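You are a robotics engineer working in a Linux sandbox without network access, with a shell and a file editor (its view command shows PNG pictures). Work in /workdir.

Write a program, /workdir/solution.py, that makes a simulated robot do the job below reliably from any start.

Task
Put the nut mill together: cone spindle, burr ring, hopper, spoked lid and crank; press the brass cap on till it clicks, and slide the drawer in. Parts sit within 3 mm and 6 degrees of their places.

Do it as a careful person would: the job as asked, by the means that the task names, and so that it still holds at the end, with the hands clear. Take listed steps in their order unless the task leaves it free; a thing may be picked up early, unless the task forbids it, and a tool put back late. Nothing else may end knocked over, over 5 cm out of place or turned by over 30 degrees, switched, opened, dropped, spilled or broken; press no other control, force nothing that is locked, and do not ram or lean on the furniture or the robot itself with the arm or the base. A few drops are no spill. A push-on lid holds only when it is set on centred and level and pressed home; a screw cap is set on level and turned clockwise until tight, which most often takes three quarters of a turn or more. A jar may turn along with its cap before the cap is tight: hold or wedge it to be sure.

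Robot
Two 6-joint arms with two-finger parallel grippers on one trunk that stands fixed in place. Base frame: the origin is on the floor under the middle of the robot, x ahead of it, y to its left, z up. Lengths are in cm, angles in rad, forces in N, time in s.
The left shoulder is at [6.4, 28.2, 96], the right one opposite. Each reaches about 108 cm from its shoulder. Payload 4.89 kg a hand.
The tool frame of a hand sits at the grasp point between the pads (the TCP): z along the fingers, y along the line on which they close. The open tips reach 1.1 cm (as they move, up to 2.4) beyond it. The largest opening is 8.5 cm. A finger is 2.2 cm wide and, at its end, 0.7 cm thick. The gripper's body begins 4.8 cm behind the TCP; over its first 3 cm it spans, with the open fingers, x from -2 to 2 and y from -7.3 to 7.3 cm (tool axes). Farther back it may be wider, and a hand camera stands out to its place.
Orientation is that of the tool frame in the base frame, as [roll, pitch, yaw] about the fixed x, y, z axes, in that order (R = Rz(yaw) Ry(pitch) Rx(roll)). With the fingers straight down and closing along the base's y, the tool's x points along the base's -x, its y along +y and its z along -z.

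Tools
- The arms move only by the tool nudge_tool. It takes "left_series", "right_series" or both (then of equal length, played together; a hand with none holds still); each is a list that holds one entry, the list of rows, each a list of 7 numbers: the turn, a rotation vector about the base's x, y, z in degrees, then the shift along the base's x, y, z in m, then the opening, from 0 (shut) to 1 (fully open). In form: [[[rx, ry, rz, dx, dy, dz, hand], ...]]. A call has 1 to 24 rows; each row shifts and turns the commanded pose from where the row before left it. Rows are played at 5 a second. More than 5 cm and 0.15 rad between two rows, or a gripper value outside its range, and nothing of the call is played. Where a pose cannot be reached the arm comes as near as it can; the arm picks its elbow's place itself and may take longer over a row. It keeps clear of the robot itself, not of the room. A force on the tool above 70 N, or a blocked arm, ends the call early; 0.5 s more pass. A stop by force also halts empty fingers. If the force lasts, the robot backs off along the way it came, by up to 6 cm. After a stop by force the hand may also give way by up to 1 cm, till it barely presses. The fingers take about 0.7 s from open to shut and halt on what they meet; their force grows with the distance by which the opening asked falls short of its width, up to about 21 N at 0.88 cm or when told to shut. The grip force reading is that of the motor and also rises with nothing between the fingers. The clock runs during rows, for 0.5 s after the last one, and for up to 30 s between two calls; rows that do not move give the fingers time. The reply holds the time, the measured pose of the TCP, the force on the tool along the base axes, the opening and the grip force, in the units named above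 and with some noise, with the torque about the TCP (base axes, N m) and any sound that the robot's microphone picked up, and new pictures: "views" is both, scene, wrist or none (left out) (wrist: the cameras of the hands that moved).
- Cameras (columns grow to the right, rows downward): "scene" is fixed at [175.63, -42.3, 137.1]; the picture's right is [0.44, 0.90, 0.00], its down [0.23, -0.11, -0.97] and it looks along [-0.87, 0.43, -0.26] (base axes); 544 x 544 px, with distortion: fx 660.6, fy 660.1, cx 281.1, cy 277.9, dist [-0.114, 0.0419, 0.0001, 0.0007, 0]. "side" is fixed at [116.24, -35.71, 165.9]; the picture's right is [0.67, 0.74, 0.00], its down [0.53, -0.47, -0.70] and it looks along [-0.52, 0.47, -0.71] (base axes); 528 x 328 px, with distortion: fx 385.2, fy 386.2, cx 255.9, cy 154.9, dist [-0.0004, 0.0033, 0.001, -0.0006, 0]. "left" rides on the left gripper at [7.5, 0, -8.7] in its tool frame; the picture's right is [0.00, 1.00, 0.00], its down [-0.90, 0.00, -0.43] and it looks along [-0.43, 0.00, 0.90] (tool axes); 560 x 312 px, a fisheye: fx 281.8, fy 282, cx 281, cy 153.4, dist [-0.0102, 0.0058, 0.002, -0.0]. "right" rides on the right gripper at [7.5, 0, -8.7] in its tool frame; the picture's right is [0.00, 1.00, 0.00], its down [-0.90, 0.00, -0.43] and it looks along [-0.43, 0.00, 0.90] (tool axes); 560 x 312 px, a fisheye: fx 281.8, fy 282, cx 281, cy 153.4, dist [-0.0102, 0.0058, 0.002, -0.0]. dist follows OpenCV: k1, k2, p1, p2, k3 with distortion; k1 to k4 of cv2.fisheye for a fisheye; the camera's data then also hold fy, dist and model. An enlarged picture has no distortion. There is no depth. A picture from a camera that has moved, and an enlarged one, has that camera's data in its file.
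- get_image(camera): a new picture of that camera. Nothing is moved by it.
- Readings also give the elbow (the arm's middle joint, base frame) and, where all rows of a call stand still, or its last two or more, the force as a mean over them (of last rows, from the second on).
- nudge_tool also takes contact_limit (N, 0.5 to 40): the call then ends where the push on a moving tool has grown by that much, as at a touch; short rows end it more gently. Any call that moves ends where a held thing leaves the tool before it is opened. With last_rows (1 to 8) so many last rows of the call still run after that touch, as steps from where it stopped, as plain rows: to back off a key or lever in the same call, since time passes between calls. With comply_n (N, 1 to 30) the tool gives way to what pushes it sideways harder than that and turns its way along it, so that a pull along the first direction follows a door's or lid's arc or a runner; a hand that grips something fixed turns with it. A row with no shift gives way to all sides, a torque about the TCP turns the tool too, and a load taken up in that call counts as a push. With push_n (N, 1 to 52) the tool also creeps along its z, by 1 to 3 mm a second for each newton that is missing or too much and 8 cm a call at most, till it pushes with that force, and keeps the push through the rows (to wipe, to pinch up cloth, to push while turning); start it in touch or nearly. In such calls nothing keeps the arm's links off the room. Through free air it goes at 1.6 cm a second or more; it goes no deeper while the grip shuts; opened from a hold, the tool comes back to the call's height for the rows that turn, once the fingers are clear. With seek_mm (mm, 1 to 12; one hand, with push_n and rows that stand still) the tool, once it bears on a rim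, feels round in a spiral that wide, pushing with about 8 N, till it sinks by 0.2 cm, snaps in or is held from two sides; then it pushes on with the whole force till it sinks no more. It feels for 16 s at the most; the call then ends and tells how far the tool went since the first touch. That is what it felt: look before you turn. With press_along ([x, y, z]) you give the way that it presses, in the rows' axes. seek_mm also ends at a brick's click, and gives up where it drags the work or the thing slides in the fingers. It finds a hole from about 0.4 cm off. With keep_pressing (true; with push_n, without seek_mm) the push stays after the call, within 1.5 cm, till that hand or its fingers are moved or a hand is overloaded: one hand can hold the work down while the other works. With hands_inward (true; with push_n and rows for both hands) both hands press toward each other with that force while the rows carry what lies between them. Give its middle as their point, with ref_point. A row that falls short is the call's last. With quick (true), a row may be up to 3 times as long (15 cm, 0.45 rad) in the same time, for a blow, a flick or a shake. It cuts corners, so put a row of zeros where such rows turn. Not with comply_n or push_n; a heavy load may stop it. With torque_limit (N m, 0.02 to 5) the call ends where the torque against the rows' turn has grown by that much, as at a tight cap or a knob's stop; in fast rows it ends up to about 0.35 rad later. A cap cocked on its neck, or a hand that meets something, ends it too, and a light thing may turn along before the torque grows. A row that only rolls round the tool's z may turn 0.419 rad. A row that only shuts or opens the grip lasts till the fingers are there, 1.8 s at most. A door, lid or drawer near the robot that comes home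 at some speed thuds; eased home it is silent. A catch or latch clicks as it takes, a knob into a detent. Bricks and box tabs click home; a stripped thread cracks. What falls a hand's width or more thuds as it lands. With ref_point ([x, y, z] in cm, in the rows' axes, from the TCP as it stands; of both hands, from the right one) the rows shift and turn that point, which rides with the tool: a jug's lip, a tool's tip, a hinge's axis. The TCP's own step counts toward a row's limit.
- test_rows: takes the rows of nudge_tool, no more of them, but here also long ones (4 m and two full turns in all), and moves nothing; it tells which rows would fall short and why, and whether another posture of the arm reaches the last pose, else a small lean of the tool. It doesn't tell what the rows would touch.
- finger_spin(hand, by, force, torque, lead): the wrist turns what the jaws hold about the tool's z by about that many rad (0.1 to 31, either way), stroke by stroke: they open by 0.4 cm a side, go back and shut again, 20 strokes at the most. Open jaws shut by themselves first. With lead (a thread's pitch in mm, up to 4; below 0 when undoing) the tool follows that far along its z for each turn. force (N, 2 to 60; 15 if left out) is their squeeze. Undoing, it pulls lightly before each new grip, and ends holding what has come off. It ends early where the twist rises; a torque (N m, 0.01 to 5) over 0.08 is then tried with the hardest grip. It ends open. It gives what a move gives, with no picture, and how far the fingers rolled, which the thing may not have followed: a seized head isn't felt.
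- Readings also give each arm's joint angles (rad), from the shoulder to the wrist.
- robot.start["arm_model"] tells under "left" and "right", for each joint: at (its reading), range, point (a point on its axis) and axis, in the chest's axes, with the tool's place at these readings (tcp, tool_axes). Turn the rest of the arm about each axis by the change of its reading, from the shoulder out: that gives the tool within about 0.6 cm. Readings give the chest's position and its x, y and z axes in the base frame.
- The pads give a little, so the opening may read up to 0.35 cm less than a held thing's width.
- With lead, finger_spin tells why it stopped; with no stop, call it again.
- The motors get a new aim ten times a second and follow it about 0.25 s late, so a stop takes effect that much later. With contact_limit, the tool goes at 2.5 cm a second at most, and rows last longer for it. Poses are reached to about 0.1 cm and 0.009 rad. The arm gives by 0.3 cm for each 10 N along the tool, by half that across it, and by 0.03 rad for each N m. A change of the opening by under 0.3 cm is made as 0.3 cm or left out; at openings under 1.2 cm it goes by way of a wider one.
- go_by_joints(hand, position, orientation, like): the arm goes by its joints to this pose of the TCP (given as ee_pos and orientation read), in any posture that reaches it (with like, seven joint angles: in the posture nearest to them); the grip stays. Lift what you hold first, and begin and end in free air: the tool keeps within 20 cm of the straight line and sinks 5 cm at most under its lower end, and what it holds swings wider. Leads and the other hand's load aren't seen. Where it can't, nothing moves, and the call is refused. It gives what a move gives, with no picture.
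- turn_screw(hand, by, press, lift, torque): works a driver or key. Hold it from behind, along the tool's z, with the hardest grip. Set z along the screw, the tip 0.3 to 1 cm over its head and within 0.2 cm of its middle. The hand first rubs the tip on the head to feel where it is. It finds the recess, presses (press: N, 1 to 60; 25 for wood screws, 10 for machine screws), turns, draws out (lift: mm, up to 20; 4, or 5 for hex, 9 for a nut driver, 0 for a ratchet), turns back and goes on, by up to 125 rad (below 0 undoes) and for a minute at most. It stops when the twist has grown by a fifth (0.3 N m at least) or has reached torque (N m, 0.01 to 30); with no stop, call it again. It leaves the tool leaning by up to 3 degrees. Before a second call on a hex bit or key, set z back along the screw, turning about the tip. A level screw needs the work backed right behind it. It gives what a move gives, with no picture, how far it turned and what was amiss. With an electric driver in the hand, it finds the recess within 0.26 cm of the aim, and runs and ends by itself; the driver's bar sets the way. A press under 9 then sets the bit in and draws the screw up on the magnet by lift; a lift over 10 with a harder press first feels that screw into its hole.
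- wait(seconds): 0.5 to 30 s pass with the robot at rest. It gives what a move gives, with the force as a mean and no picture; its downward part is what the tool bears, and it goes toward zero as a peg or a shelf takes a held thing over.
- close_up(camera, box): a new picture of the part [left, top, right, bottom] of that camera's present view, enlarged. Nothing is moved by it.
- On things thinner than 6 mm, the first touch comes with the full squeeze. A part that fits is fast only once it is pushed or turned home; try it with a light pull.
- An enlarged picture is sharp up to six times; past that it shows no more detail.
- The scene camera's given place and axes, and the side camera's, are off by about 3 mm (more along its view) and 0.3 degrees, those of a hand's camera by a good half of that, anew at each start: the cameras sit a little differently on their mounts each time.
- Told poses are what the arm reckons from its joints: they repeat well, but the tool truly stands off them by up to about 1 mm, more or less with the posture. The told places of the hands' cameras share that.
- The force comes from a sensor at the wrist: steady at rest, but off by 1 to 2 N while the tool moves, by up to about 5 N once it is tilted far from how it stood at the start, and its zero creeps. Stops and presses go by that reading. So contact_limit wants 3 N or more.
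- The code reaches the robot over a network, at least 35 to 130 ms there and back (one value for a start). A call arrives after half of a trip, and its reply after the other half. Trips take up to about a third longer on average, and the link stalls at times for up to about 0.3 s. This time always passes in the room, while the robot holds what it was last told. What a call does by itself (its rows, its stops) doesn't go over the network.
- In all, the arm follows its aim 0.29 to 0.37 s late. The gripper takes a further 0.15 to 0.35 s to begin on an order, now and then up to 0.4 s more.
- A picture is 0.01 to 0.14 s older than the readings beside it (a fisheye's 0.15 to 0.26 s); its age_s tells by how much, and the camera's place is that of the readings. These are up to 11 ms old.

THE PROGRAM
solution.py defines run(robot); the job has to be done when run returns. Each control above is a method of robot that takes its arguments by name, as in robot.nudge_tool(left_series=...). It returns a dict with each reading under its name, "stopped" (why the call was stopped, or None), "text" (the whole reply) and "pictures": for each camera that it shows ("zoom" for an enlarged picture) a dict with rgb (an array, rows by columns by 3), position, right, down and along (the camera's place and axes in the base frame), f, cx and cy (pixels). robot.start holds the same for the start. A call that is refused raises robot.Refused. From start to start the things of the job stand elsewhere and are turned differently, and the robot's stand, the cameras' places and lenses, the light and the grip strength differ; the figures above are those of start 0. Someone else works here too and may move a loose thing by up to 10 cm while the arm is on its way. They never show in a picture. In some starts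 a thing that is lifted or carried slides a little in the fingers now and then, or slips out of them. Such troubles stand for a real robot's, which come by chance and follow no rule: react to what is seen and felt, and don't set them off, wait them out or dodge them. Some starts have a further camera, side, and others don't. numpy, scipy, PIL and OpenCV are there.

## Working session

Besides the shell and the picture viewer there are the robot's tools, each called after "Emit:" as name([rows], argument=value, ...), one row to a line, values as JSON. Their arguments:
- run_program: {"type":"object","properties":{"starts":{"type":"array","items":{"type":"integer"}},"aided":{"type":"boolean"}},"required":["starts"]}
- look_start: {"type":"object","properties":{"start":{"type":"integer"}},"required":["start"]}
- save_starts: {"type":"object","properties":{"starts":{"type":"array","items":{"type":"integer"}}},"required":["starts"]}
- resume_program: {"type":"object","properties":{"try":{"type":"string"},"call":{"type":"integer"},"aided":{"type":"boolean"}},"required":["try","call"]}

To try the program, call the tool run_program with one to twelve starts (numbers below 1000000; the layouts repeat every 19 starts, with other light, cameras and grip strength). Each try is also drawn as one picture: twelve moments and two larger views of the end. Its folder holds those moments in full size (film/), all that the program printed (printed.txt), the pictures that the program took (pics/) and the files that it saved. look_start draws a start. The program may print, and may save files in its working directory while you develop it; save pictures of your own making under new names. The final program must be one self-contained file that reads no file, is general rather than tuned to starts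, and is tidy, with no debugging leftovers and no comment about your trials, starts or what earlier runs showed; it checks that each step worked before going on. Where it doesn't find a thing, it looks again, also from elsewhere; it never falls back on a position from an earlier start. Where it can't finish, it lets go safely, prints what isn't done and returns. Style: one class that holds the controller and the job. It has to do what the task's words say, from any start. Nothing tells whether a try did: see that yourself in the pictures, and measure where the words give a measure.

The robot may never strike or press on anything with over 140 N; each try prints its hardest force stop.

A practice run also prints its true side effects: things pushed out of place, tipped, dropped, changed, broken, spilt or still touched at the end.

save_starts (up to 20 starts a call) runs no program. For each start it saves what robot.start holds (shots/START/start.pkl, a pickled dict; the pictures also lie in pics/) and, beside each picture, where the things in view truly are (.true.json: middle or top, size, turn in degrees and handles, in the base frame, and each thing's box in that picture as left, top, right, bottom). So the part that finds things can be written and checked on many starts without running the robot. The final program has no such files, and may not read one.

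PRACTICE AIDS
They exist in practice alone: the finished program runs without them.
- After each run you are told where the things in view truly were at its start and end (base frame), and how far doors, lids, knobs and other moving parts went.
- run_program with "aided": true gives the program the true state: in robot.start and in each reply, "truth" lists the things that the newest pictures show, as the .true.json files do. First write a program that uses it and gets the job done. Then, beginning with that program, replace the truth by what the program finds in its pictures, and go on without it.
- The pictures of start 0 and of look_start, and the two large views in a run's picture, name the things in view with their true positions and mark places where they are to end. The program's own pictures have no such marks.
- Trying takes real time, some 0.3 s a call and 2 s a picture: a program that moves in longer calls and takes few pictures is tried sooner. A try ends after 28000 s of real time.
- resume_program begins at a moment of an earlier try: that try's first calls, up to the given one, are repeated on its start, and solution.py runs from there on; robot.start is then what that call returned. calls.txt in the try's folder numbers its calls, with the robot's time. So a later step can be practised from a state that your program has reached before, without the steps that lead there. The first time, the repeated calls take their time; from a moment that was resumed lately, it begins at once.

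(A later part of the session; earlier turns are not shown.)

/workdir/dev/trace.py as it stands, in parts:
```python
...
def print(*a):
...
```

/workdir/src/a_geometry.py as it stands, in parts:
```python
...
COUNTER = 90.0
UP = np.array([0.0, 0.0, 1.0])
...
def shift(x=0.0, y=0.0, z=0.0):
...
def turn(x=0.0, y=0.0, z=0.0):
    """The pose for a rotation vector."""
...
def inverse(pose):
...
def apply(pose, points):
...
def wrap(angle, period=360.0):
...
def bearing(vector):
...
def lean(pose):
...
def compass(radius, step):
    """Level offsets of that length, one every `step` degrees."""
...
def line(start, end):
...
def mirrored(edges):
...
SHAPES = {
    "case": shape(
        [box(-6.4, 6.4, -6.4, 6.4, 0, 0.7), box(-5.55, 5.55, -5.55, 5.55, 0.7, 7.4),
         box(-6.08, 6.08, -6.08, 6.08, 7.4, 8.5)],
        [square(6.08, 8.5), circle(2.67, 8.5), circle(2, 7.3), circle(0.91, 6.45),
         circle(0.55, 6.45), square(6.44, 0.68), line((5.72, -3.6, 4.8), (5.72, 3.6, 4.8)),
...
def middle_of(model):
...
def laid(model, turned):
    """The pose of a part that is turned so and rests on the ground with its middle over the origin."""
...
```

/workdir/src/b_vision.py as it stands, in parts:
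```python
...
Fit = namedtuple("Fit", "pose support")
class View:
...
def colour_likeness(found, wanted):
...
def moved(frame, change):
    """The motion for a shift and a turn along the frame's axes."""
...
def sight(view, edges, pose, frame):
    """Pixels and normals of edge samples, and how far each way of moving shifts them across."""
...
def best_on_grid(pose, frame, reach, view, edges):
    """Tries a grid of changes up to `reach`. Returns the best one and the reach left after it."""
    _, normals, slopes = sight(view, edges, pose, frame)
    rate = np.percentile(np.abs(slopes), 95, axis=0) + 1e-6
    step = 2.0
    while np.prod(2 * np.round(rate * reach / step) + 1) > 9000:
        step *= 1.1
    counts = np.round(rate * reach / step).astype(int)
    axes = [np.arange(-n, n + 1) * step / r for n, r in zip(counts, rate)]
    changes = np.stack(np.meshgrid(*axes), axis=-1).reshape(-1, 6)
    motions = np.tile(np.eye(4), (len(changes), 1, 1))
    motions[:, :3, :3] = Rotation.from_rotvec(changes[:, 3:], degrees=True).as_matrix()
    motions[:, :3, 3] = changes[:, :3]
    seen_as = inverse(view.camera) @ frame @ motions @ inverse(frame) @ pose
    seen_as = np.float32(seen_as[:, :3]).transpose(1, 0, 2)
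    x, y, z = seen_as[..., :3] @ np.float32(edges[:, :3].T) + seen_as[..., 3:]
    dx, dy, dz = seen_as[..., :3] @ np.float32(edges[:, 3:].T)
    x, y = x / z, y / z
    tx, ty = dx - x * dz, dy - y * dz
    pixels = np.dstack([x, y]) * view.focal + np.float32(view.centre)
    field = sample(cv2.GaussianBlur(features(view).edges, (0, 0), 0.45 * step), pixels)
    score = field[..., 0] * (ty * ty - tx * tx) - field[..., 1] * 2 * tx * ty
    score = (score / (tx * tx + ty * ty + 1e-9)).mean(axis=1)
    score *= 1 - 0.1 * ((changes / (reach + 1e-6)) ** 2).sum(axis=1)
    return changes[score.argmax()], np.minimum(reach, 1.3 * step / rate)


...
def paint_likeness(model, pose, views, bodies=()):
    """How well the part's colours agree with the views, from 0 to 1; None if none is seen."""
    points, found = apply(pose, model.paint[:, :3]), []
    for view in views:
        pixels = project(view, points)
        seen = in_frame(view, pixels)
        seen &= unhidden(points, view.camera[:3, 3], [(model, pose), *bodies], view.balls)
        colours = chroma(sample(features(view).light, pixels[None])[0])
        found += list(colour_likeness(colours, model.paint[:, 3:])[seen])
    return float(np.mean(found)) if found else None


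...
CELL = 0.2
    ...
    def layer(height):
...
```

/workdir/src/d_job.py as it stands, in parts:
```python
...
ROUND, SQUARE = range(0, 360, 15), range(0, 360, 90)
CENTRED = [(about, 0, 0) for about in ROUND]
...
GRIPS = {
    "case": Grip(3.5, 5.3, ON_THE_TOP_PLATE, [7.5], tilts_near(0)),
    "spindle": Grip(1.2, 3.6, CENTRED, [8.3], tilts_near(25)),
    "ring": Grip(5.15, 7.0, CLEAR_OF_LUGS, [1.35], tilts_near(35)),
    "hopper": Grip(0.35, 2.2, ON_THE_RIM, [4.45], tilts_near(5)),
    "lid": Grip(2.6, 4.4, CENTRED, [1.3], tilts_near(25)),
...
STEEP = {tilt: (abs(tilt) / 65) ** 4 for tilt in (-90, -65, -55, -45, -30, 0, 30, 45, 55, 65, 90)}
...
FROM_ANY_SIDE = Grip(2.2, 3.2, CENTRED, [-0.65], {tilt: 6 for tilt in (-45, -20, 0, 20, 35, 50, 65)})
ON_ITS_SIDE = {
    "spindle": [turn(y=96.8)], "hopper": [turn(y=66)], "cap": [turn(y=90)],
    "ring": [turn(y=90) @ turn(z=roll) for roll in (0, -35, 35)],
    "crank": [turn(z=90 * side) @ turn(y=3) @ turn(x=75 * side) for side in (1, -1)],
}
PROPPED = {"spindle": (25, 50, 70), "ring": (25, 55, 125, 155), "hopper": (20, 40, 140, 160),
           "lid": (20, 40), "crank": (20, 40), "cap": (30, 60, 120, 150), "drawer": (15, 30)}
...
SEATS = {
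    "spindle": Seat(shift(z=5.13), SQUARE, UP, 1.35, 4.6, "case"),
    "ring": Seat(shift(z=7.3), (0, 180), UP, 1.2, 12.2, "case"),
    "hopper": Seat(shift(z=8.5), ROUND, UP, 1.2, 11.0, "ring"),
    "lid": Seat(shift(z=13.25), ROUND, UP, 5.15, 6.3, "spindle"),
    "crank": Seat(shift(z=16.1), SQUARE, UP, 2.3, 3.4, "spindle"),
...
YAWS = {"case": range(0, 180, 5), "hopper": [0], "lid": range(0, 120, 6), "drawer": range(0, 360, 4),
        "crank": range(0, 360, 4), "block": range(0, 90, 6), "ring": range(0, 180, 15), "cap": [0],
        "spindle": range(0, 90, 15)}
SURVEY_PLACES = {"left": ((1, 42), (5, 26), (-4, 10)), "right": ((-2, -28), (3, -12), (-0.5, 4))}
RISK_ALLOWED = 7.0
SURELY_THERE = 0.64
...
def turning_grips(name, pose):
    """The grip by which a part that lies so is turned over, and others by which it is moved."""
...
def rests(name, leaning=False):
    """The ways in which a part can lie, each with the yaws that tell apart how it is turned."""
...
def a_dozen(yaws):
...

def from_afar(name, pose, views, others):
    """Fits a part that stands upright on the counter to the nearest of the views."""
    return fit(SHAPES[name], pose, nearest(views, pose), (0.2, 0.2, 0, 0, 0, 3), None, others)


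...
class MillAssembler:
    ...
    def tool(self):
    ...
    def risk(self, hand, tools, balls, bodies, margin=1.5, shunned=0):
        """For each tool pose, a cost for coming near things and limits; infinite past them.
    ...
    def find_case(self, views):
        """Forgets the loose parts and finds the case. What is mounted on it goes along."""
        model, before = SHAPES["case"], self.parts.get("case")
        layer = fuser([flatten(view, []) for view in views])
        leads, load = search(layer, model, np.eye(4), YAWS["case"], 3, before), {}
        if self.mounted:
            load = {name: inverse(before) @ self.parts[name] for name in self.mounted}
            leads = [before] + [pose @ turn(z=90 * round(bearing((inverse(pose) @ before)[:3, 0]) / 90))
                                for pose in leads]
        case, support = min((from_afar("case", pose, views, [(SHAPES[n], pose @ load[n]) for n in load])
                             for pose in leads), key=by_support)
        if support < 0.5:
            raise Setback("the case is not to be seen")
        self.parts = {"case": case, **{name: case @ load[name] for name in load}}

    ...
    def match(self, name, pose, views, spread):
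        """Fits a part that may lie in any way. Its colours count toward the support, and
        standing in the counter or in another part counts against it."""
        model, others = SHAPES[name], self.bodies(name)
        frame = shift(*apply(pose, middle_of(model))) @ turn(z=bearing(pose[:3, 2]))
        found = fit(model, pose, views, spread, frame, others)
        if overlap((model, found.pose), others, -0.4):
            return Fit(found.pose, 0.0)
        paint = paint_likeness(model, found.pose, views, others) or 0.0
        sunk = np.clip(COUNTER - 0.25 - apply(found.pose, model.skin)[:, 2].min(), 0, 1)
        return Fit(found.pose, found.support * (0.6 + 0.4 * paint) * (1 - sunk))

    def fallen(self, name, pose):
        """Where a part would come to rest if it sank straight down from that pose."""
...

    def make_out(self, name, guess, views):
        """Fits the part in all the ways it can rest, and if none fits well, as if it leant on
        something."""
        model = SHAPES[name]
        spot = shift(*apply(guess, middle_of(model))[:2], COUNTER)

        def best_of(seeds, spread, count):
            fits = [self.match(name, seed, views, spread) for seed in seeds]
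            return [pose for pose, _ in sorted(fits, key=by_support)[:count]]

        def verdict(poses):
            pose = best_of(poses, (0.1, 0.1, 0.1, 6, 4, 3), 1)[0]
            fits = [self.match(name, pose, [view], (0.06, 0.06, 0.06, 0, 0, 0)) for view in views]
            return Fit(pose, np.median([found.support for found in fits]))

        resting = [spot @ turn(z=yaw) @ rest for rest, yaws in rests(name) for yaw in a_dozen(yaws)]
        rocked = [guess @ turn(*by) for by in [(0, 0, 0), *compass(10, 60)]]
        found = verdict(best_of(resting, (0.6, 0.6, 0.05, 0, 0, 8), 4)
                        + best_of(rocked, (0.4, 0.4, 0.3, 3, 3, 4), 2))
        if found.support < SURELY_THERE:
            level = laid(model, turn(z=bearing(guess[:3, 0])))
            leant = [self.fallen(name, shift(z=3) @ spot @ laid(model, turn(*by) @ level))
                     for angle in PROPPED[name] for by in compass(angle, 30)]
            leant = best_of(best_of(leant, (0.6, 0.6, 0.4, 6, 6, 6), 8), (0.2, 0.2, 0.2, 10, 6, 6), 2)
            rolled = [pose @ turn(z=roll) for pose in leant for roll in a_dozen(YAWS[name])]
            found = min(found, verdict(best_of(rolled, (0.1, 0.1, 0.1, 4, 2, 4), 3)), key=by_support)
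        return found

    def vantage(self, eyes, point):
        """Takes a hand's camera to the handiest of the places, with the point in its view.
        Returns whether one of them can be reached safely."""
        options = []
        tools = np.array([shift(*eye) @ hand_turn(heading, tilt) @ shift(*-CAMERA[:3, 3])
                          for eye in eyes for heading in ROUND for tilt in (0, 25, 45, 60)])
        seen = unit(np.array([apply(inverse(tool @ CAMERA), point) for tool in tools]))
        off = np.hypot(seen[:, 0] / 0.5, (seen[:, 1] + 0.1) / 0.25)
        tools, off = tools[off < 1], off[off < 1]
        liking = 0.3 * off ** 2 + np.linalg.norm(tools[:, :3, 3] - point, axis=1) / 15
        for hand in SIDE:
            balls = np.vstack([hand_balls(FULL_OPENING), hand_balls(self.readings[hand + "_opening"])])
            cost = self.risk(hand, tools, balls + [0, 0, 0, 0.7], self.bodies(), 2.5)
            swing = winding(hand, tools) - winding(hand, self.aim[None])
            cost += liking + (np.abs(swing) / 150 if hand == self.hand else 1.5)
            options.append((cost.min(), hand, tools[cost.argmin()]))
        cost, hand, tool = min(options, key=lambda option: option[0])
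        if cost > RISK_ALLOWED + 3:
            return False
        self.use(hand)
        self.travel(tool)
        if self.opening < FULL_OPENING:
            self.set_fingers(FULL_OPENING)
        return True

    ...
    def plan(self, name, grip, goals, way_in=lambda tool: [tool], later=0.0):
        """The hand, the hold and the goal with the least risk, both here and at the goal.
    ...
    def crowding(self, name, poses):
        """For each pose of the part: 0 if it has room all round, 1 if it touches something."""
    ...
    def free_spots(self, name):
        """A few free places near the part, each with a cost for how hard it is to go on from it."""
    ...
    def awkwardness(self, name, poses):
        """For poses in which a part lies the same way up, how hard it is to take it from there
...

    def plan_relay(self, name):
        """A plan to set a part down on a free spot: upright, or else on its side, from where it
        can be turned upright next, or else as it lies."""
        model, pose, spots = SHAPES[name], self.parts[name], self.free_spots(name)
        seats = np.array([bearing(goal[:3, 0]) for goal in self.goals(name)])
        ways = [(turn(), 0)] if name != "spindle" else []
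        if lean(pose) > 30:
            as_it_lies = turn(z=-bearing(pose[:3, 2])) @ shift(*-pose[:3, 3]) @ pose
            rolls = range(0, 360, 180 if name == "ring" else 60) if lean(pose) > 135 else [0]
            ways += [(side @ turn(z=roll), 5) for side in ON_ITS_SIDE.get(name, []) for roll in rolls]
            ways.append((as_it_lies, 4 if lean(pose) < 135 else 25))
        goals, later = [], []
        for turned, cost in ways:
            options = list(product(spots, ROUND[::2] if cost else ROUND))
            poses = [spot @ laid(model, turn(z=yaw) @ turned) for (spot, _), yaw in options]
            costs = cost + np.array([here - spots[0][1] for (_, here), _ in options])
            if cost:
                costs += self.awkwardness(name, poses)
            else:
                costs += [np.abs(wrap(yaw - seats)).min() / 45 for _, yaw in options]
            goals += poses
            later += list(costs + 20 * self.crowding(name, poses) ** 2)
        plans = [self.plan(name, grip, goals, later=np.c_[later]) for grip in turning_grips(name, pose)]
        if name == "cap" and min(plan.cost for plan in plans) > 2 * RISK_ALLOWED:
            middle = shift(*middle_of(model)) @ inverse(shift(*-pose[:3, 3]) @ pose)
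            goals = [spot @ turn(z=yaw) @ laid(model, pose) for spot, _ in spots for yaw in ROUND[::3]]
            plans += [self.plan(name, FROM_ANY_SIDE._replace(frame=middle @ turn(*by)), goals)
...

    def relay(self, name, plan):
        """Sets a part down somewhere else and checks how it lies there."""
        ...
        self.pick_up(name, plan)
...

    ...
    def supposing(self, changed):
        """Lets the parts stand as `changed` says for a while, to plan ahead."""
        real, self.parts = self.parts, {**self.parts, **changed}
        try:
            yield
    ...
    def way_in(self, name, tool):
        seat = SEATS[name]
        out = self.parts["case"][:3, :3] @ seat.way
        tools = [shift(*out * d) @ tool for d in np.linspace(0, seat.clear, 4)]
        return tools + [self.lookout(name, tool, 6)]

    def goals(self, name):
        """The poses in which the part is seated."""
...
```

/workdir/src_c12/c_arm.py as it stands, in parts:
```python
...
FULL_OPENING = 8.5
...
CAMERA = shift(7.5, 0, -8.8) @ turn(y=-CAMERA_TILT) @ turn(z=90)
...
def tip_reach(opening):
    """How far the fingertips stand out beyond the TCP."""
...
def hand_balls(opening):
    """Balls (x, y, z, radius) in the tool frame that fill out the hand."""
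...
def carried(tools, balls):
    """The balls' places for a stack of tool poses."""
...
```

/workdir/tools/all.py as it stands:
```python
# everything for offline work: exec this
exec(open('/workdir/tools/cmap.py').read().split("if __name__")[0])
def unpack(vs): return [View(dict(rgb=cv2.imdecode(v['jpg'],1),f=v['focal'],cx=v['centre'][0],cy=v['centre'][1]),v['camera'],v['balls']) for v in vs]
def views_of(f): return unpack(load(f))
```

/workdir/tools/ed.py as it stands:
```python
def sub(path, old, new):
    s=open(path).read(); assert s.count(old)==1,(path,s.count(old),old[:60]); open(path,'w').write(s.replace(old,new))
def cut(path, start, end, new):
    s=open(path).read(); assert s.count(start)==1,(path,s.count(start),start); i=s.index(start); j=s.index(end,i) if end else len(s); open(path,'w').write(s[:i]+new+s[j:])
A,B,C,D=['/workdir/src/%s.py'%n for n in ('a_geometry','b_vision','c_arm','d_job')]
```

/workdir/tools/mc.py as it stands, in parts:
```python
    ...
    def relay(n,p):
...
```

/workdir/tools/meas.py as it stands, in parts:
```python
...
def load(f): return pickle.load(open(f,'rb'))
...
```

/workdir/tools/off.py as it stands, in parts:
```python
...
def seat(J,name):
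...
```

Emit:
run_program(starts=[2,7,105])

```text
start 2: the program ran to its end; ended at 272 s after 125 calls; force stops 0; side effects: none; picture: runs/041_start2/film.png
truly, at the start (base frame, cm): nut mill case middle [76.1, 8.0, 94.2], turned -74.0 degrees; cone spindle middle [84.2, 21.7, 97.1], turned -89.0 degrees; burr ring middle [63.0, -1.8, 91.2], turned -87.0 degrees; hopper middle [83.9, -9.5, 92.7], turned -81.0 degrees; spoked lid middle [69.1, -23.5, 91.3], turned 138.0 degrees; crank middle [91.4, 29.1, 92.0], turned 180.0 degrees; mill drawer middle [70.9, 27.0, 92.2], turned -87.0 degrees; brass cap middle [93.4, 18.1, 90.9], turned 118.0 degrees
truly, at the end (base frame, cm): nut mill case middle [76.1, 8.0, 94.2], turned -74.0 degrees; cone spindle middle [84.2, 21.7, 97.1], turned -89.0 degrees; burr ring middle [63.0, -1.8, 91.2], turned -87.0 degrees; hopper middle [83.9, -9.5, 92.7], turned -81.0 degrees; spoked lid middle [69.1, -23.5, 91.3], turned 138.0 degrees; crank middle [91.4, 29.1, 92.0], turned 180.0 degrees; mill drawer middle [70.9, 27.0, 92.2], turned -87.0 degrees; brass cap middle [93.4, 18.1, 90.9], turned 118.0 degrees; spindle block middle [84.2, 21.7, 90.9], turned -89.0 degrees; drinking glass middle [100.2, 10.9, 95.5], turned -91.0 degrees; dried date middle [95.2, -0.6, 91.5], turned -95.0 degrees; dried date middle [97.3, -0.7, 91.4], turned -88.0 degrees; date dish middle [97.5, -0.5, 91.4], turned -90.0 degrees; dried date middle [99.8, -0.4, 91.5], turned -82.0 degrees; steel measuring cup middle [101.7, 56.4, 94.3], turned 59.0 degrees
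truly, parts that move: kitchen scale tare button slides from 0 (shut) to 2 (open) mm: -0 at the start, -0 to -0 on the way, -0 at the end
t84 Setback no hand can take the cap to its place
t167 Setback the hand met something
t197 Setback the hand met something
t227 Setback the hand met something
t258 Setback the hand met something

start 7: the program ran to its end; ended at 408 s after 195 calls; force stops 0; side effects: none; picture: runs/041_start7/film.png
truly, at the start (base frame, cm): nut mill case middle [78.9, 14.5, 94.2], turned -93.0 degrees; cone spindle middle [79.6, 31.3, 97.1], turned -127.0 degrees; burr ring middle [65.6, 5.6, 91.2], turned -63.0 degrees; hopper middle [78.6, -1.9, 92.7], turned -156.0 degrees; spoked lid middle [65.4, -15.7, 91.3], turned 100.0 degrees; crank middle [90.5, 18.8, 92.0], turned -88.0 degrees; mill drawer middle [64.5, 19.3, 92.2], turned -9.0 degrees; brass cap middle [76.5, 38.9, 90.9], turned -51.0 degrees; spindle block middle [79.6, 31.3, 90.9], turned -127.0 degrees
truly, at the end (base frame, cm): nut mill case middle [78.9, 14.5, 94.2], turned -93.0 degrees; cone spindle middle [79.7, 31.3, 97.1], turned -127.0 degrees; burr ring middle [65.6, 5.6, 91.2], turned -63.0 degrees; hopper middle [78.6, -1.9, 92.7], turned -156.0 degrees; spoked lid middle [65.4, -15.7, 91.3], turned 100.0 degrees; crank middle [90.5, 18.8, 92.0], turned -88.0 degrees; mill drawer middle [64.5, 19.3, 92.2], turned -9.0 degrees; brass cap middle [74.7, 36.5, 91.0], turned -21.0 degrees; spindle block middle [79.7, 31.3, 90.9], turned -127.0 degrees; steel measuring cup middle [101.7, 61.4, 94.3], turned 59.0 degrees; drinking glass middle [99.5, 16.0, 95.5], turned -90.0 degrees; copper measuring scoop middle [97.7, 69.7,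 93.1], turned -128.0 degrees; dried date middle [95.2, 4.4, 91.5], turned -95.0 degrees
truly, parts that move: kitchen scale tare button slides from 0 (shut) to 2 (open) mm: -0 at the start, -0 to -0 on the way, -0 at the end
t137 Setback the fingers missed the cap
t292 Setback the fingers missed the cap
t327 Setback the hand met something

start 105: the program ran to its end; ended at 404 s after 218 calls; force stops 0; side effects: none; picture: runs/041_start105/film.png
truly, at the start (base frame, cm): nut mill case middle [67.1, 12.3, 94.2], turned -109.0 degrees; cone spindle middle [72.8, 27.4, 97.1], turned -82.0 degrees; burr ring middle [53.1, 11.5, 91.2], turned -126.0 degrees; hopper middle [62.7, -3.2, 92.7], turned -84.0 degrees; spoked lid middle [60.8, -18.0, 91.3], turned 82.0 degrees; crank middle [59.5, 47.7, 92.0], turned -95.0 degrees; mill drawer middle [57.6, 29.9, 92.2], turned -102.0 degrees; brass cap middle [49.2, 45.9, 90.9], turned 134.0 degrees; teaspoon middle [78.5, -12.0, 90.7], turned -82.0 degrees; spindle block middle [72.8, 27.4, 90.9], turned -82.0 degrees; dried date middle [80.2, 4.4, 91.5], turned -95.0 degrees; kitchen scale tare button middle [88.4, -16.5, 91.9], slid to -0.0 (shut 0.0, open 0.2)
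truly, at the end (base frame, cm): nut mill case middle [67.1, 12.3, 94.2], turned -109.0 degrees; cone spindle middle [72.8, 27.4, 97.1], turned -82.0 degrees; burr ring middle [53.1, 11.5, 91.2], turned -126.0 degrees; hopper middle [62.7, -3.2, 92.7], turned -84.0 degrees; spoked lid middle [60.8, -18.0, 91.3], turned 82.0 degrees; crank middle [59.5, 47.7, 92.0], turned -95.0 degrees; mill drawer middle [57.6, 29.9, 92.2], turned -102.0 degrees; brass cap middle [62.2, 39.8, 91.0], turned -121.0 degrees; spindle block middle [72.8, 27.4, 90.9], turned -82.0 degrees; drinking glass middle [84.5, 16.0, 95.5], turned -90.0 degrees; steel measuring cup middle [86.7, 61.4, 94.3], turned 59.0 degrees; dried date middle [80.2, 4.4, 91.5], turned -95.0 degrees; dried date middle [82.3, 4.3, 91.4], turned -88.0 degrees; date dish middle [82.5, 4.5, 91.4], turned -90.0 degrees; dried date middle [84.8, 4.6, 91.5], turned -82.0 degrees
truly, parts that move: kitchen scale tare button slides from 0 (shut) to 2 (open) mm: -0 at the start, -0 to -0 on the way, -0 at the end
```

```bash
cd /workdir && for d in runs/041_*; do echo $d; grep -E "ROUGH|Setback|SLIP|Trace|EXAM" $d/log.txt | sed 's/guess.*->//' | cut -c1-120; done
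```

```text
runs/041_start105
ROUGH lean 0 off 30 tilt 0 roll 20 cost 3.7
EXAM 1 cap  0.87 [62.38 39.96 90.05] yaw -0.3 lean 0.1
ROUGH done off by [ 0.07 -0.02]
EXAM 2 cap  0.80 [61.63 40.78 90.97] yaw -29.9 lean 85.5
ROUGH lean 86 off 45 tilt 0 roll 0 cost 9.0
EXAM 3 cap  0.84 [61.57 40.4  90.89] yaw -33.1 lean 85.8
ROUGH done off by [ 0.05 -0.02]
ROUGH lean 86 off 60 tilt 20 roll 20 cost 2.9
EXAM 4 cap  0.79 [61.46 40.37 91.12] yaw 176.1 lean 90.4
ROUGH done off by [-0.06 -0.06]
ROUGH lean 90 off 45 tilt 0 roll 20 cost 8.1
EXAM 5 cap  0.85 [61.56 40.43 90.97] yaw 146.9 lean 90.2
ROUGH done off by [ 0.03 -0.02]
ROUGH lean 90 off 30 tilt 20 roll 0 cost 5.0
EXAM 6 cap  0.71 [61.51 40.42 91.12] yaw -40.7 lean 89.8
ROUGH done off by [-0.03 -0.04]
runs/041_start2
ROUGH lean 0 off 30 tilt 50 roll 20 cost inf
Setback no hand can take the cap to its place
EXAM 1 cap  0.87 [93.42 18.09 89.91] yaw 1.1 lean 0.6
Setback the hand met something
EXAM 2 cap  0.83 [93.48 18.22 89.96] yaw 4.0 lean 0.1
Setback the hand met something
EXAM 3 cap  0.83 [93.5  18.23 90.06] yaw 5.7 lean 0.4
Setback the hand met something
EXAM 4 cap  0.83 [93.47 18.21 90.01] yaw 6.2 lean 0.2
Setback the hand met something
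EXAM 5 cap  0.83 [93.46 18.2  90.  ] yaw 3.6 lean 0.1
runs/041_start7
ROUGH lean 0 off 30 tilt 50 roll 20 cost 3.1
Setback the fingers missed the cap
EXAM 1 cap  0.87 [77.73 38.36 90.03] yaw -0.8 lean 0.6
EXAM 2 cap  0.85 [76.   36.12 91.  ] yaw 156.7 lean 89.7
ROUGH lean 90 off 30 tilt 0 roll 0 cost 2.7
EXAM 3 cap  0.85 [75.98 35.97 90.98] yaw -179.3 lean 89.8
ROUGH done off by [-0.06 -0.08]
ROUGH lean 90 off 60 tilt 50 roll 20 cost 2.9
Setback the fingers missed the cap
EXAM 4 cap  0.83 [76.56 35.93 91.14] yaw -64.6 lean 89.9
ROUGH lean 90 off 60 tilt 0 roll 0 cost 21.8
Setback the hand met something
EXAM 5 cap  0.84 [76.49 36.08 91.01] yaw 110.4 lean 90.7
ROUGH lean 91 off 60 tilt 50 roll 0 cost 4.7
EXAM 6 cap  0.73 [75.11 37.28 91.11] yaw 134.1 lean 90.1
ROUGH done off by [0.12 0.33]
```

```bash
cd /workdir && grep -E -B3 "met something" runs/041_start2/log.txt | cut -c1-200 | head -18;  grep -E -B2 "met something" runs/041_start7/log.txt | cut -c1-200; timeout 60 python3 tools/cmap.py /tmp/a.png runs/041_start2/stock1.pkl; python3 -c "
import cv2,numpy as np
a=cv2.imread('/tmp/a.png')[:,:696]; import glob
f=sorted(glob.glob('/workdir/runs/041_start2/film/*')); print(len(f),f[7])
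b=[cv2.resize(cv2.imread(x),(480,480)) for x in (f[7],f[9])]
cv2.imwrite('/tmp/a.png',np.hstack([a]+b))"
```

```text
   ROUTE gap -0.9 at row 46/47 held None
   fit007 cap sup 1.00 [93.44 18.19 89.94] yaw 1.1 lean 0.6 d [0.03 0.1  0.03] r [-0.    0.   -0.05]
   t167 [6.0] stop=in row 7 (left hand): touch p [92.84 17.   97.64] off [ 0.02 -0.08  1.96] F [-2.5, 0.4, 2.7] T [-0.15, -0.25, -0.21] op 3.84
Setback the hand met something
--
   ROUTE gap -1.2 at row 8/9 held None
   fit008 cap sup 1.00 [93.43 18.18 89.97] yaw 4.0 lean 0.1 d [-0.05 -0.05  0.01] r [-0.    0.    0.03]
   t197 [6.0] stop=in row 5 (left hand): touch p [92.76 16.66 98.25] off [0.07 0.   2.73] F [-1.4, -0.7, 0.9] T [-0.03, -0.07, -0.18] op 3.84
Setback the hand met something
--
   ROUTE gap -1.1 at row 8/9 held None
   fit009 cap sup 0.98 [93.41 18.18 90.06] yaw 5.7 lean 0.4 d [-0.09 -0.05 -0.  ] r [-0.    0.    0.04]
   t227 [6.0] stop=in row 6 (left hand): touch p [92.8  16.62 98.16] off [ 0.09 -0.01  2.56] F [-1.8, -0.6, 1.5] T [-0.09, -0.06, -0.23] op 3.8
Setback the hand met something
--
   ROUTE gap -1.0 at row 8/9 held None
   fit010 cap sup 0.98 [93.42 18.17 90.01] yaw 6.2 lean 0.2 d [-0.05 -0.04 -0.  ] r [-0.    0.    0.02]
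   t258 [6.0] stop=in row 6 (left hand): touch p [92.81 16.65 98.08] off [0.07 0.03 2.52] F [-2.1, -0.3, 2.0] T [-0.17, -0.04, -0.27] op 3.84
   fit019 cap sup 0.98 [76.43 36.05 91.09] yaw -64.5 lean 89.9 d [-0.14  0.12 -0.05] r [-0.   -0.    0.09]
   t327 [6.0] stop=in row 3 (left hand): touch p [76.59 35.19 93.98] off [0.04 0.04 1.1 ] F [-0.6, -0.5, 0.0] T [0.05, -0.03, 0.0] op 3.2
Setback the hand met something
12 /workdir/runs/041_start2/film/07_157s.png
```

View /tmp/a.png

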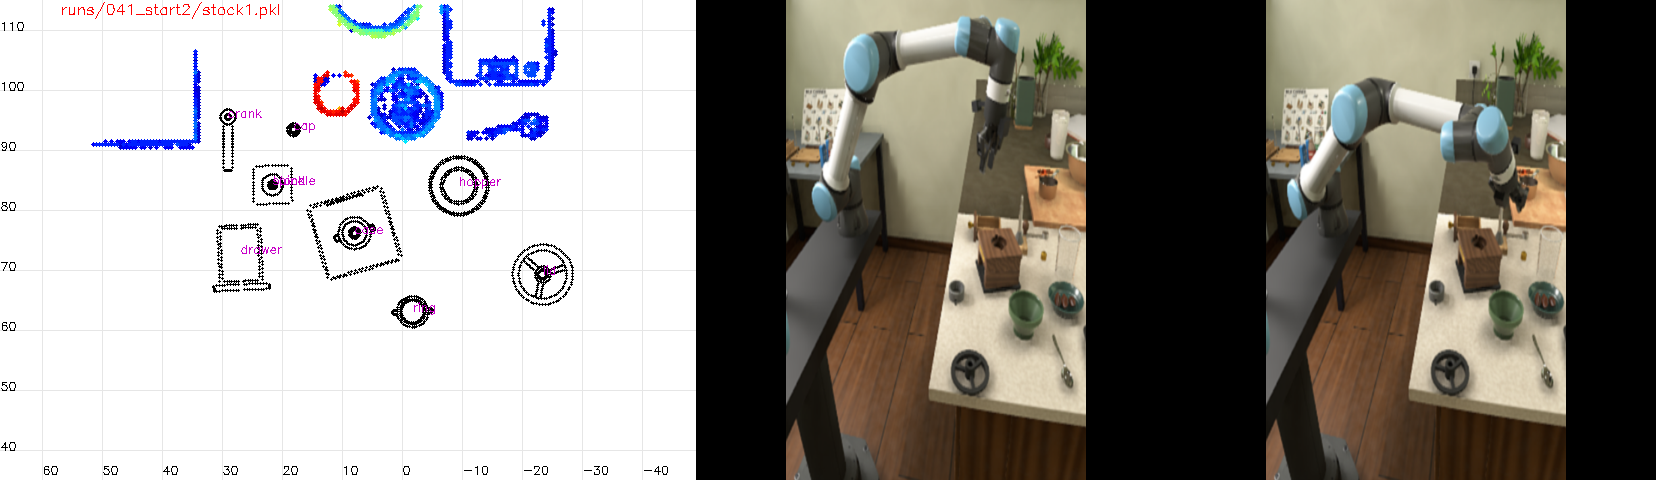

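```bash
cd /workdir && cp -r src src_c13 && cat mk.sh dev.sh; awk 'length>100 {print FILENAME":"FNR": "$0}' src/*.py; ./mk.sh src/a_geometry.py src/b_vision.py src/c_arm.py src/d_job.py; python3 - <<'EOF'
import ast,re,collections
s=open('/workdir/solution.py').read(); t=ast.parse(s)
names=collections.Counter(re.findall(r'[A-Za-z_]\w*',s))
for n in ast.walk(t):
    if isinstance(n,(ast.FunctionDef,ast.ClassDef)) and names[n.name]<2: print('unused',n.name)
    if isinstance(n,ast.Name) and isinstance(n.ctx,ast.Store) and names[n.id]<2: print('unused var',n.id)
    if isinstance(n,ast.Attribute) and isinstance(n.ctx,ast.Store) and names[n.attr]<2: print('unused attr',n.attr)
    if isinstance(n,ast.alias) and names[n.asname or n.name]<2: print('unused import',n.name)
for f in ast.walk(t):
    if isinstance(f,ast.FunctionDef):
        st={n.id for n in ast.walk(f) if isinstance(n,ast.Name) and isinstance(n.ctx,ast.Store)}|{a.arg for a in f.args.args}
        ld={n.id for n in ast.walk(f) if isinstance(n,ast.Name) and isinstance(n.ctx,ast.Load)}
        if st-ld-{'_'}: print(f.name,st-ld-{'_'})
        if f.end_lineno-f.lineno>32: print('long',f.name,f.end_lineno-f.lineno)
EOF
```

```text
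#!/bin/bash
cat "$@" > /workdir/solution.py
#!/bin/bash
cd /workdir; cat src/a_geometry.py src/b_vision.py src/c_arm.py src/d_job.py dev/trace.py "$@" > solution.py; python3 -c "exec(open('solution.py').read())"
src/a_geometry.py:184:          line((5.9, -2.97, 5.85), (5.9, 2.97, 5.85)), mirrored(line((5.9, 2.97, 5.85), (5.9, 2.97, 7.2))),
src/a_geometry.py:282:     """The pose of a part that is turned so and rests on the ground with its middle over the origin."""
src/b_vision.py:145:     return Fit(moved(frame, change) @ pose, float(np.minimum(np.concatenate(found) / 0.6, 1).mean()))
src/b_vision.py:214:     return np.array([[scale * CELL, 0, x], [0, scale * CELL, y], [0, 0, COUNTER + height], [0, 0, 1]])
src/b_vision.py:251:         return np.pad(np.int8(100 * colour_likeness(layer(height).colours, np.float32(wanted))), pad)
src/c_arm.py:30:         balls += [(x, *inner, 0.8) for x in (-1.2, 0, 1.2)] + [(x, *outer, 0.85) for x in (-0.6, 0.6)]
src/d_job.py:53: FROM_ANY_SIDE = Grip(2.2, 3.2, CENTRED, [-0.65], {tilt: 6 for tilt in (-45, -20, 0, 20, 35, 50, 65)})
src/d_job.py:77: YAWS = {"case": range(0, 180, 5), "hopper": [0], "lid": range(0, 120, 6), "drawer": range(0, 360, 4),
src/d_job.py:101:     tips = [(x, y * (grip.width / 2 + 0.7), tip_reach(grip.width), 0) for x in (-1.1, 1.1) for y in (-1, 1)]
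src/d_job.py:113:     grips = [GRIPS[name]._replace(tilts=STEEP, spots=CENTRED if name == "ring" else GRIPS[name].spots)]
src/d_job.py:410:             leads = [before] + [pose @ turn(z=90 * round(bearing((inverse(pose) @ before)[:3, 0]) / 90))
src/d_job.py:412:         case, support = min((from_afar("case", pose, views, [(SHAPES[n], pose @ load[n]) for n in load])
src/d_job.py:537:             leant = best_of(best_of(leant, (0.6, 0.6, 0.4, 6, 6, 6), 8), (0.2, 0.2, 0.2, 10, 6, 6), 2)
src/d_job.py:539:             found = min(found, verdict(best_of(rolled, (0.1, 0.1, 0.1, 4, 2, 4), 3)), key=by_support)
src/d_job.py:553:             balls = np.vstack([hand_balls(FULL_OPENING), hand_balls(self.readings[hand + "_opening"])])
src/d_job.py:787:             ways += [(side @ turn(z=roll), 5) for side in ON_ITS_SIDE.get(name, []) for roll in rolls]
src/d_job.py:800:         plans = [self.plan(name, grip, goals, later=np.c_[later]) for grip in turning_grips(name, pose)]
src/d_job.py:803:             goals = [spot @ turn(z=yaw) @ laid(model, pose) for spot, _ in spots for yaw in ROUND[::3]]
src/d_job.py:840:             with self.supposing({**{part: case @ SEATS[part].place for part in earlier}, **changed}):
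src/d_job.py:901:         out = self.parts["case"][:3, :3] @ (seat.clear * seat.way + (1 - seat.way[2]) * np.r_[2, 0, 3])
src/d_job.py:911:             load, fingers = (SHAPES[name], stand @ self.in_hand), carried(stand[None], balls[:-7])[0]
src/d_job.py:974:                 options.append((self.risk(self.hand, way, balls, others).max() + swing / 10, swing, pose))
src/d_job.py:1069:         """Whether the part was last seen in its seat. The cap and the drawer have yet to go home."""
unused run
best_on_grid {'normals'}
fuser {'total'}
long search 43
layer {'total'}
```

```bash
cd /workdir && cat > /tmp/e.py <<'EOF'
exec(open('/workdir/tools/ed.py').read())
sub(A,'''         line((5.9, -2.97, 5.85), (5.9, 2.97, 5.85)), mirrored(line((5.9, 2.97, 5.85), (5.9, 2.97, 7.2))),
''','''         line((5.9, -2.97, 5.85), (5.9, 2.97, 5.85)),
         mirrored(line((5.9, 2.97, 5.85), (5.9, 2.97, 7.2))),
''')
sub(A,'''"""The pose of a part that is turned so and rests on the ground with its middle over the origin."""''',
      '''"""The pose of a part that is turned so and rests at z = 0, its middle over the origin."""''')
sub(B,'''    return Fit(moved(frame, change) @ pose, float(np.minimum(np.concatenate(found) / 0.6, 1).mean()))
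''','''    support = np.minimum(np.concatenate(found) / 0.6, 1).mean()
    return Fit(moved(frame, change) @ pose, float(support))
''')
sub(B,'''    return np.array([[scale * CELL, 0, x], [0, scale * CELL, y], [0, 0, COUNTER + height], [0, 0, 1]])
''','''    size = scale * CELL
    return np.array([[size, 0, x], [0, size, y], [0, 0, COUNTER + height], [0, 0, 1]])
''')
sub(B,'''        return np.pad(np.int8(100 * colour_likeness(layer(height).colours, np.float32(wanted))), pad)
''','''        likeness = colour_likeness(layer(height).colours, np.float32(wanted))
        return np.pad(np.int8(100 * likeness), pad)
''')
sub(B,'''    _, normals, slopes = sight(view, edges, pose, frame)
    rate''','''    _, _, slopes = sight(view, edges, pose, frame)
    rate''')
sub(B,'''from 0 to 1; None if none is seen."""''','''from 0 to 1."""''')
sub(B,'''if found else None''','''if found else 0.0''')
sub(D,''' views, others) or 0.0''',''' views, others)''')
sub(C,'''        balls += [(x, *inner, 0.8) for x in (-1.2, 0, 1.2)] + [(x, *outer, 0.85) for x in (-0.6, 0.6)]
''','''        balls += [(x, *inner, 0.8) for x in (-1.2, 0, 1.2)]
        balls += [(x, *outer, 0.85) for x in (-0.6, 0.6)]
''')
sub(D,'''{tilt: 6 for tilt in (-45, -20, 0, 20, 35, 50, 65)})''','''dict.fromkeys((-45, -20, 0, 20, 35, 50, 65), 6))''')
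cut(D,'''YAWS = {''','''SURVEY_PLACES''','''YAWS = {"case": range(0, 180, 5), "hopper": [0], "lid": range(0, 120, 6),
        "drawer": range(0, 360, 4), "crank": range(0, 360, 4), "block": range(0, 90, 6),
        "ring": range(0, 180, 15), "cap": [0], "spindle": range(0, 90, 15)}
''')
sub(D,'''    tips = [(x, y * (grip.width / 2 + 0.7), tip_reach(grip.width), 0) for x in (-1.1, 1.1) for y in (-1, 1)]
''','''    outside = grip.width / 2 + 0.7
    tips = [(x, y, tip_reach(grip.width), 0) for x in (-1.1, 1.1) for y in (-outside, outside)]
''')
sub(D,'''    grips = [GRIPS[name]._replace(tilts=STEEP, spots=CENTRED if name == "ring" else GRIPS[name].spots)]
''','''    spots = CENTRED if name == "ring" else GRIPS[name].spots
    grips = [GRIPS[name]._replace(tilts=STEEP, spots=spots)]
''')
cut(D,'''            leads = [before] + [pose @ turn''','''        if support < 0.5:''','''            quarters = [round(bearing((inverse(pose) @ before)[:3, 0]) / 90) for pose in leads]
            leads = [before] + [pose @ turn(z=90 * n) for pose, n in zip(leads, quarters)]
        fits = [from_afar("case", pose, views, [(SHAPES[name], pose @ load[name]) for name in load])
                for pose in leads]
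        case, support = min(fits, key=by_support)
''')
cut(D,'''    def make_out(''','''    def vantage(''','''    def best_matches(self, name, seeds, views, spread, count):
        fits = [self.match(name, seed, views, spread) for seed in seeds]
        return [pose for pose, _ in sorted(fits, key=by_support)[:count]]

    def verdict(self, name, poses, views):
        """The best of the poses. Its support is that in the middling view."""
        pose, = self.best_matches(name, poses, views, (0.1, 0.1, 0.1, 6, 4, 3), 1)
        fits = [self.match(name, pose, [view], (0.06, 0.06, 0.06, 0, 0, 0)) for view in views]
        return Fit(pose, np.median([found.support for found in fits]))

    def make_out(self, name, guess, views):
        """Fits the part in all the ways it can rest, and if none fits well, as if it leant on
        something."""
        model = SHAPES[name]
        spot = shift(*apply(guess, middle_of(model))[:2], COUNTER)
        resting = [spot @ turn(z=yaw) @ rest for rest, yaws in rests(name) for yaw in a_dozen(yaws)]
        rocked = [guess @ turn(*by) for by in [(0, 0, 0), *compass(10, 60)]]
        poses = self.best_matches(name, resting, views, (0.6, 0.6, 0.05, 0, 0, 8), 4)
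        poses += self.best_matches(name, rocked, views, (0.4, 0.4, 0.3, 3, 3, 4), 2)
        found = self.verdict(name, poses, views)
        if found.support >= SURELY_THERE:
            return found
        level = turn(z=bearing(guess[:3, 0]))
        poses = [self.fallen(name, shift(z=3) @ spot @ laid(model, turn(*by) @ level))
                 for angle in PROPPED[name] for by in compass(angle, 30)]
        poses = self.best_matches(name, poses, views, (0.6, 0.6, 0.4, 6, 6, 6), 8)
        poses = self.best_matches(name, poses, views, (0.2, 0.2, 0.2, 10, 6, 6), 2)
        poses = [pose @ turn(z=roll) for pose in poses for roll in a_dozen(YAWS[name])]
        poses = self.best_matches(name, poses, views, (0.1, 0.1, 0.1, 4, 2, 4), 3)
        return min(found, self.verdict(name, poses, views), key=by_support)

''')
sub(D,'''            balls = np.vstack([hand_balls(FULL_OPENING), hand_balls(self.readings[hand + "_opening"])])
''','''            openings = FULL_OPENING, self.readings[hand + "_opening"]
            balls = np.vstack([hand_balls(opening) for opening in openings])
''')
cut(D,'''    def plan_relay(self, name):''','''    def relay(self''','''    def relay_goals(self, name, spots):
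        """Poses on the spots, and what each will cost later: upright, or else on its side, from
        where the part can be turned upright next, or else as it lies."""
        model, pose = SHAPES[name], self.parts[name]
        seats = np.array([bearing(goal[:3, 0]) for goal in self.goals(name)])
        ways = [(turn(), 0)] if name != "spindle" else []
        if lean(pose) > 30:
            rolls = range(0, 360, 180 if name == "ring" else 60) if lean(pose) > 135 else [0]
            sides = product(ON_ITS_SIDE.get(name, []), rolls)
            ways += [(side @ turn(z=roll), 5) for side, roll in sides]
            ways.append((turn(z=-bearing(pose[:3, 2])) @ pose, 4 if lean(pose) < 135 else 25))
        goals, later = [], []
        for turned, cost in ways:
            options = list(product(spots, ROUND[::2] if cost else ROUND))
            poses = [spot @ laid(model, turn(z=yaw) @ turned) for (spot, _), yaw in options]
            costs = cost + np.array([here - spots[0][1] for (_, here), _ in options])
            if cost:
                costs += self.awkwardness(name, poses)
            else:
                costs += [np.abs(wrap(yaw - seats)).min() / 45 for _, yaw in options]
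            goals += poses
            later += list(costs + 20 * self.crowding(name, poses) ** 2)
        return goals, np.c_[later]

    def plan_relay(self, name):
        """A plan to set a part down on a free spot."""
        model, pose, spots = SHAPES[name], self.parts[name], self.free_spots(name)
        goals, later = self.relay_goals(name, spots)
        plans = [self.plan(name, grip, goals, later=later) for grip in turning_grips(name, pose)]
        if name == "cap" and min(plan.cost for plan in plans) > 2 * RISK_ALLOWED:
            level = inverse(pose) @ shift(*apply(pose, middle_of(model)))
            goals = [spot @ turn(z=yaw) @ laid(model, pose)
                     for spot, _ in spots for yaw in ROUND[::3]]
            plans += [self.plan(name, FROM_ANY_SIDE._replace(frame=level @ turn(*by)), goals)
                      for by in [(0, 0, 0), *compass(20, 45)]]
        return min(plans, key=lambda plan: plan.cost)

''')
sub(D,'''            with self.supposing({**{part: case @ SEATS[part].place for part in earlier}, **changed}):
''','''            with self.supposing({part: case @ SEATS[part].place for part in earlier} | changed):
''')
sub(D,'''real, self.parts = self.parts, {**self.parts, **changed}''','''real, self.parts = self.parts, self.parts | changed''')
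sub(D,'''        out = self.parts["case"][:3, :3] @ (seat.clear * seat.way + (1 - seat.way[2]) * np.r_[2, 0, 3])
        return shift(*(out - back * np.cross(UP, tool[:3, 1]) * seat.way[2])) @ tool
''','''        out = self.parts["case"][:3, :3] @ seat.way
        if name == "drawer":
            return shift(*(seat.clear + 2) * out + 3 * UP) @ tool
        return shift(*seat.clear * out - back * np.cross(UP, tool[:3, 1])) @ tool
''')
sub(D,'''            load, fingers = (SHAPES[name], stand @ self.in_hand), carried(stand[None], balls[:-7])[0]
            eye = (stand @ CAMERA)[:3, 3]
''','''            load, eye = (SHAPES[name], stand @ self.in_hand), (stand @ CAMERA)[:3, 3]
            fingers = carried(stand[None], balls[:-7])[0]
''')
sub(D,'''                options.append((self.risk(self.hand, way, balls, others).max() + swing / 10, swing, pose))
''','''                risk = self.risk(self.hand, way, balls, others).max()
                options.append((risk + swing / 10, swing, pose))
''')
sub(D,'''"""Whether the part was last seen in its seat. The cap and the drawer have yet to go home."""''',
      '''"""Whether the part was last seen in its seat. Cap and drawer have yet to go home."""''')
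EOF
python3 /tmp/e.py; awk 'length>100 {print FILENAME":"FNR": "$0}' src/*.py; grep -n "def \|super" dev/trace.py | cut -c1-110; export OMP_NUM_THREADS=1 OPENBLAS_NUM_THREADS=1; (timeout 300 python3 -u tools/reexam.py runs/037_start13/exam{9,5}.pkl runs/037_start7/exam2.pkl runs/029_start116/exam{1,2}.pkl > /tmp/o1.txt 2>&1 &); timeout 300 python3 -u tools/mc2.py "0,33,12" cap | cut -c1-150; timeout 200 python3 -u tools/mc.py 2002,2001 1 ring | cut -c1-200; cat /tmp/o1.txt
```

```text
6:def topose(n,t):
11:def desc(p): return f"{p[:3,3]} yaw {bearing(p[:3,0]):.1f} lean {lean(p):.1f}"
13:def fit(model,pose,views,spread,frame=None,bodies=()):
24:def pack(vs): return [dict(camera=v.camera,focal=v.focal,centre=v.centre,balls=v.balls,jpg=cv2.imencode('.p
26:    def __init__(s,robot):
27:        super().__init__(robot); LOG['who']=s; s.truth={}; s.note(robot.start)
28:    def note(s,rep):
33:    def play(s,tools,**o):
35:        try: r=super().play(tools,**o)
43:    def route(s,goal):
44:        r=super().route(goal); c,g=s.strain(r)
47:    def reach(s,name,p):
50:        super().reach(name,p)
51:    def inspect(s,name,spread):
52:        super().inspect(name,spread); o=s.off_place(name,DRAWER_HOME if name=='drawer' else SEATS[name].pla
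53:    def examine(s,name,guess):
54:        LOG['mute']=[]; r=super().examine(name,guess); got=LOG.pop('mute')
58:    def survey(s):
59:        vs=super().survey(); s.ns=getattr(s,'ns',0)+1
61:    def take_stock(s):
63:        try: super().take_stock()
65:    def after_stock(s,t):
72:def print(*a):
75:def run(robot):
ok  0 16 cap lean 90 case 0.1 | relay r tilt 46->46 c 9.5 ->lean 90 n 4 max 9 28s
ok  33 16 cap lean 180 block 0.1 case 3.0 | relay l tilt -2->-2 c 11.4 ->lean 180 n 4 max 11 37s
ok  12 11 cap lean 180 case 0.1 drawer 3.9 | relay l tilt 34->34 c 10.7 ->lean 180 n 4 max 11 77s
ok  2002 16 ring lean 90 gap 1.8 relay l tilt -25->-25 c 6.7 ->lean 90 | relay r tilt 45->-45 c 1.3 ->lean 0 | mount l tilt 35->35 c 2.0 ->lean 0 21s
ok  2001 0 ring lean 90 gap 0.2 relay r tilt -34->55 c 5.1 ->lean 0 | mount r tilt 35->35 c 2.0 ->lean 0 9s
037_start13/exam9 ring 0.30 -> 0.70 share 1.00 [51.41  2.48 91.88] yaw 103.3 lean 52.0 77s
037_start13/exam5 ring 0.70 -> 0.50 share 0.65 [57.01  3.89 92.14] yaw 74.4 lean 77.9 68s
037_start7/exam2 cap 0.73 -> 0.73 share 0.95 [78.94 24.86 90.98] yaw -34.8 lean 85.0 8s
029_start116/exam1 crank 0.70 -> 0.79 share 0.93 [94.94 28.26 89.99] yaw 178.7 lean 0.3 26s
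```

```bash
cd /workdir && ./dev.sh; rm -f log.txt; cp -r src src_c14
```

```text
(no output)
```

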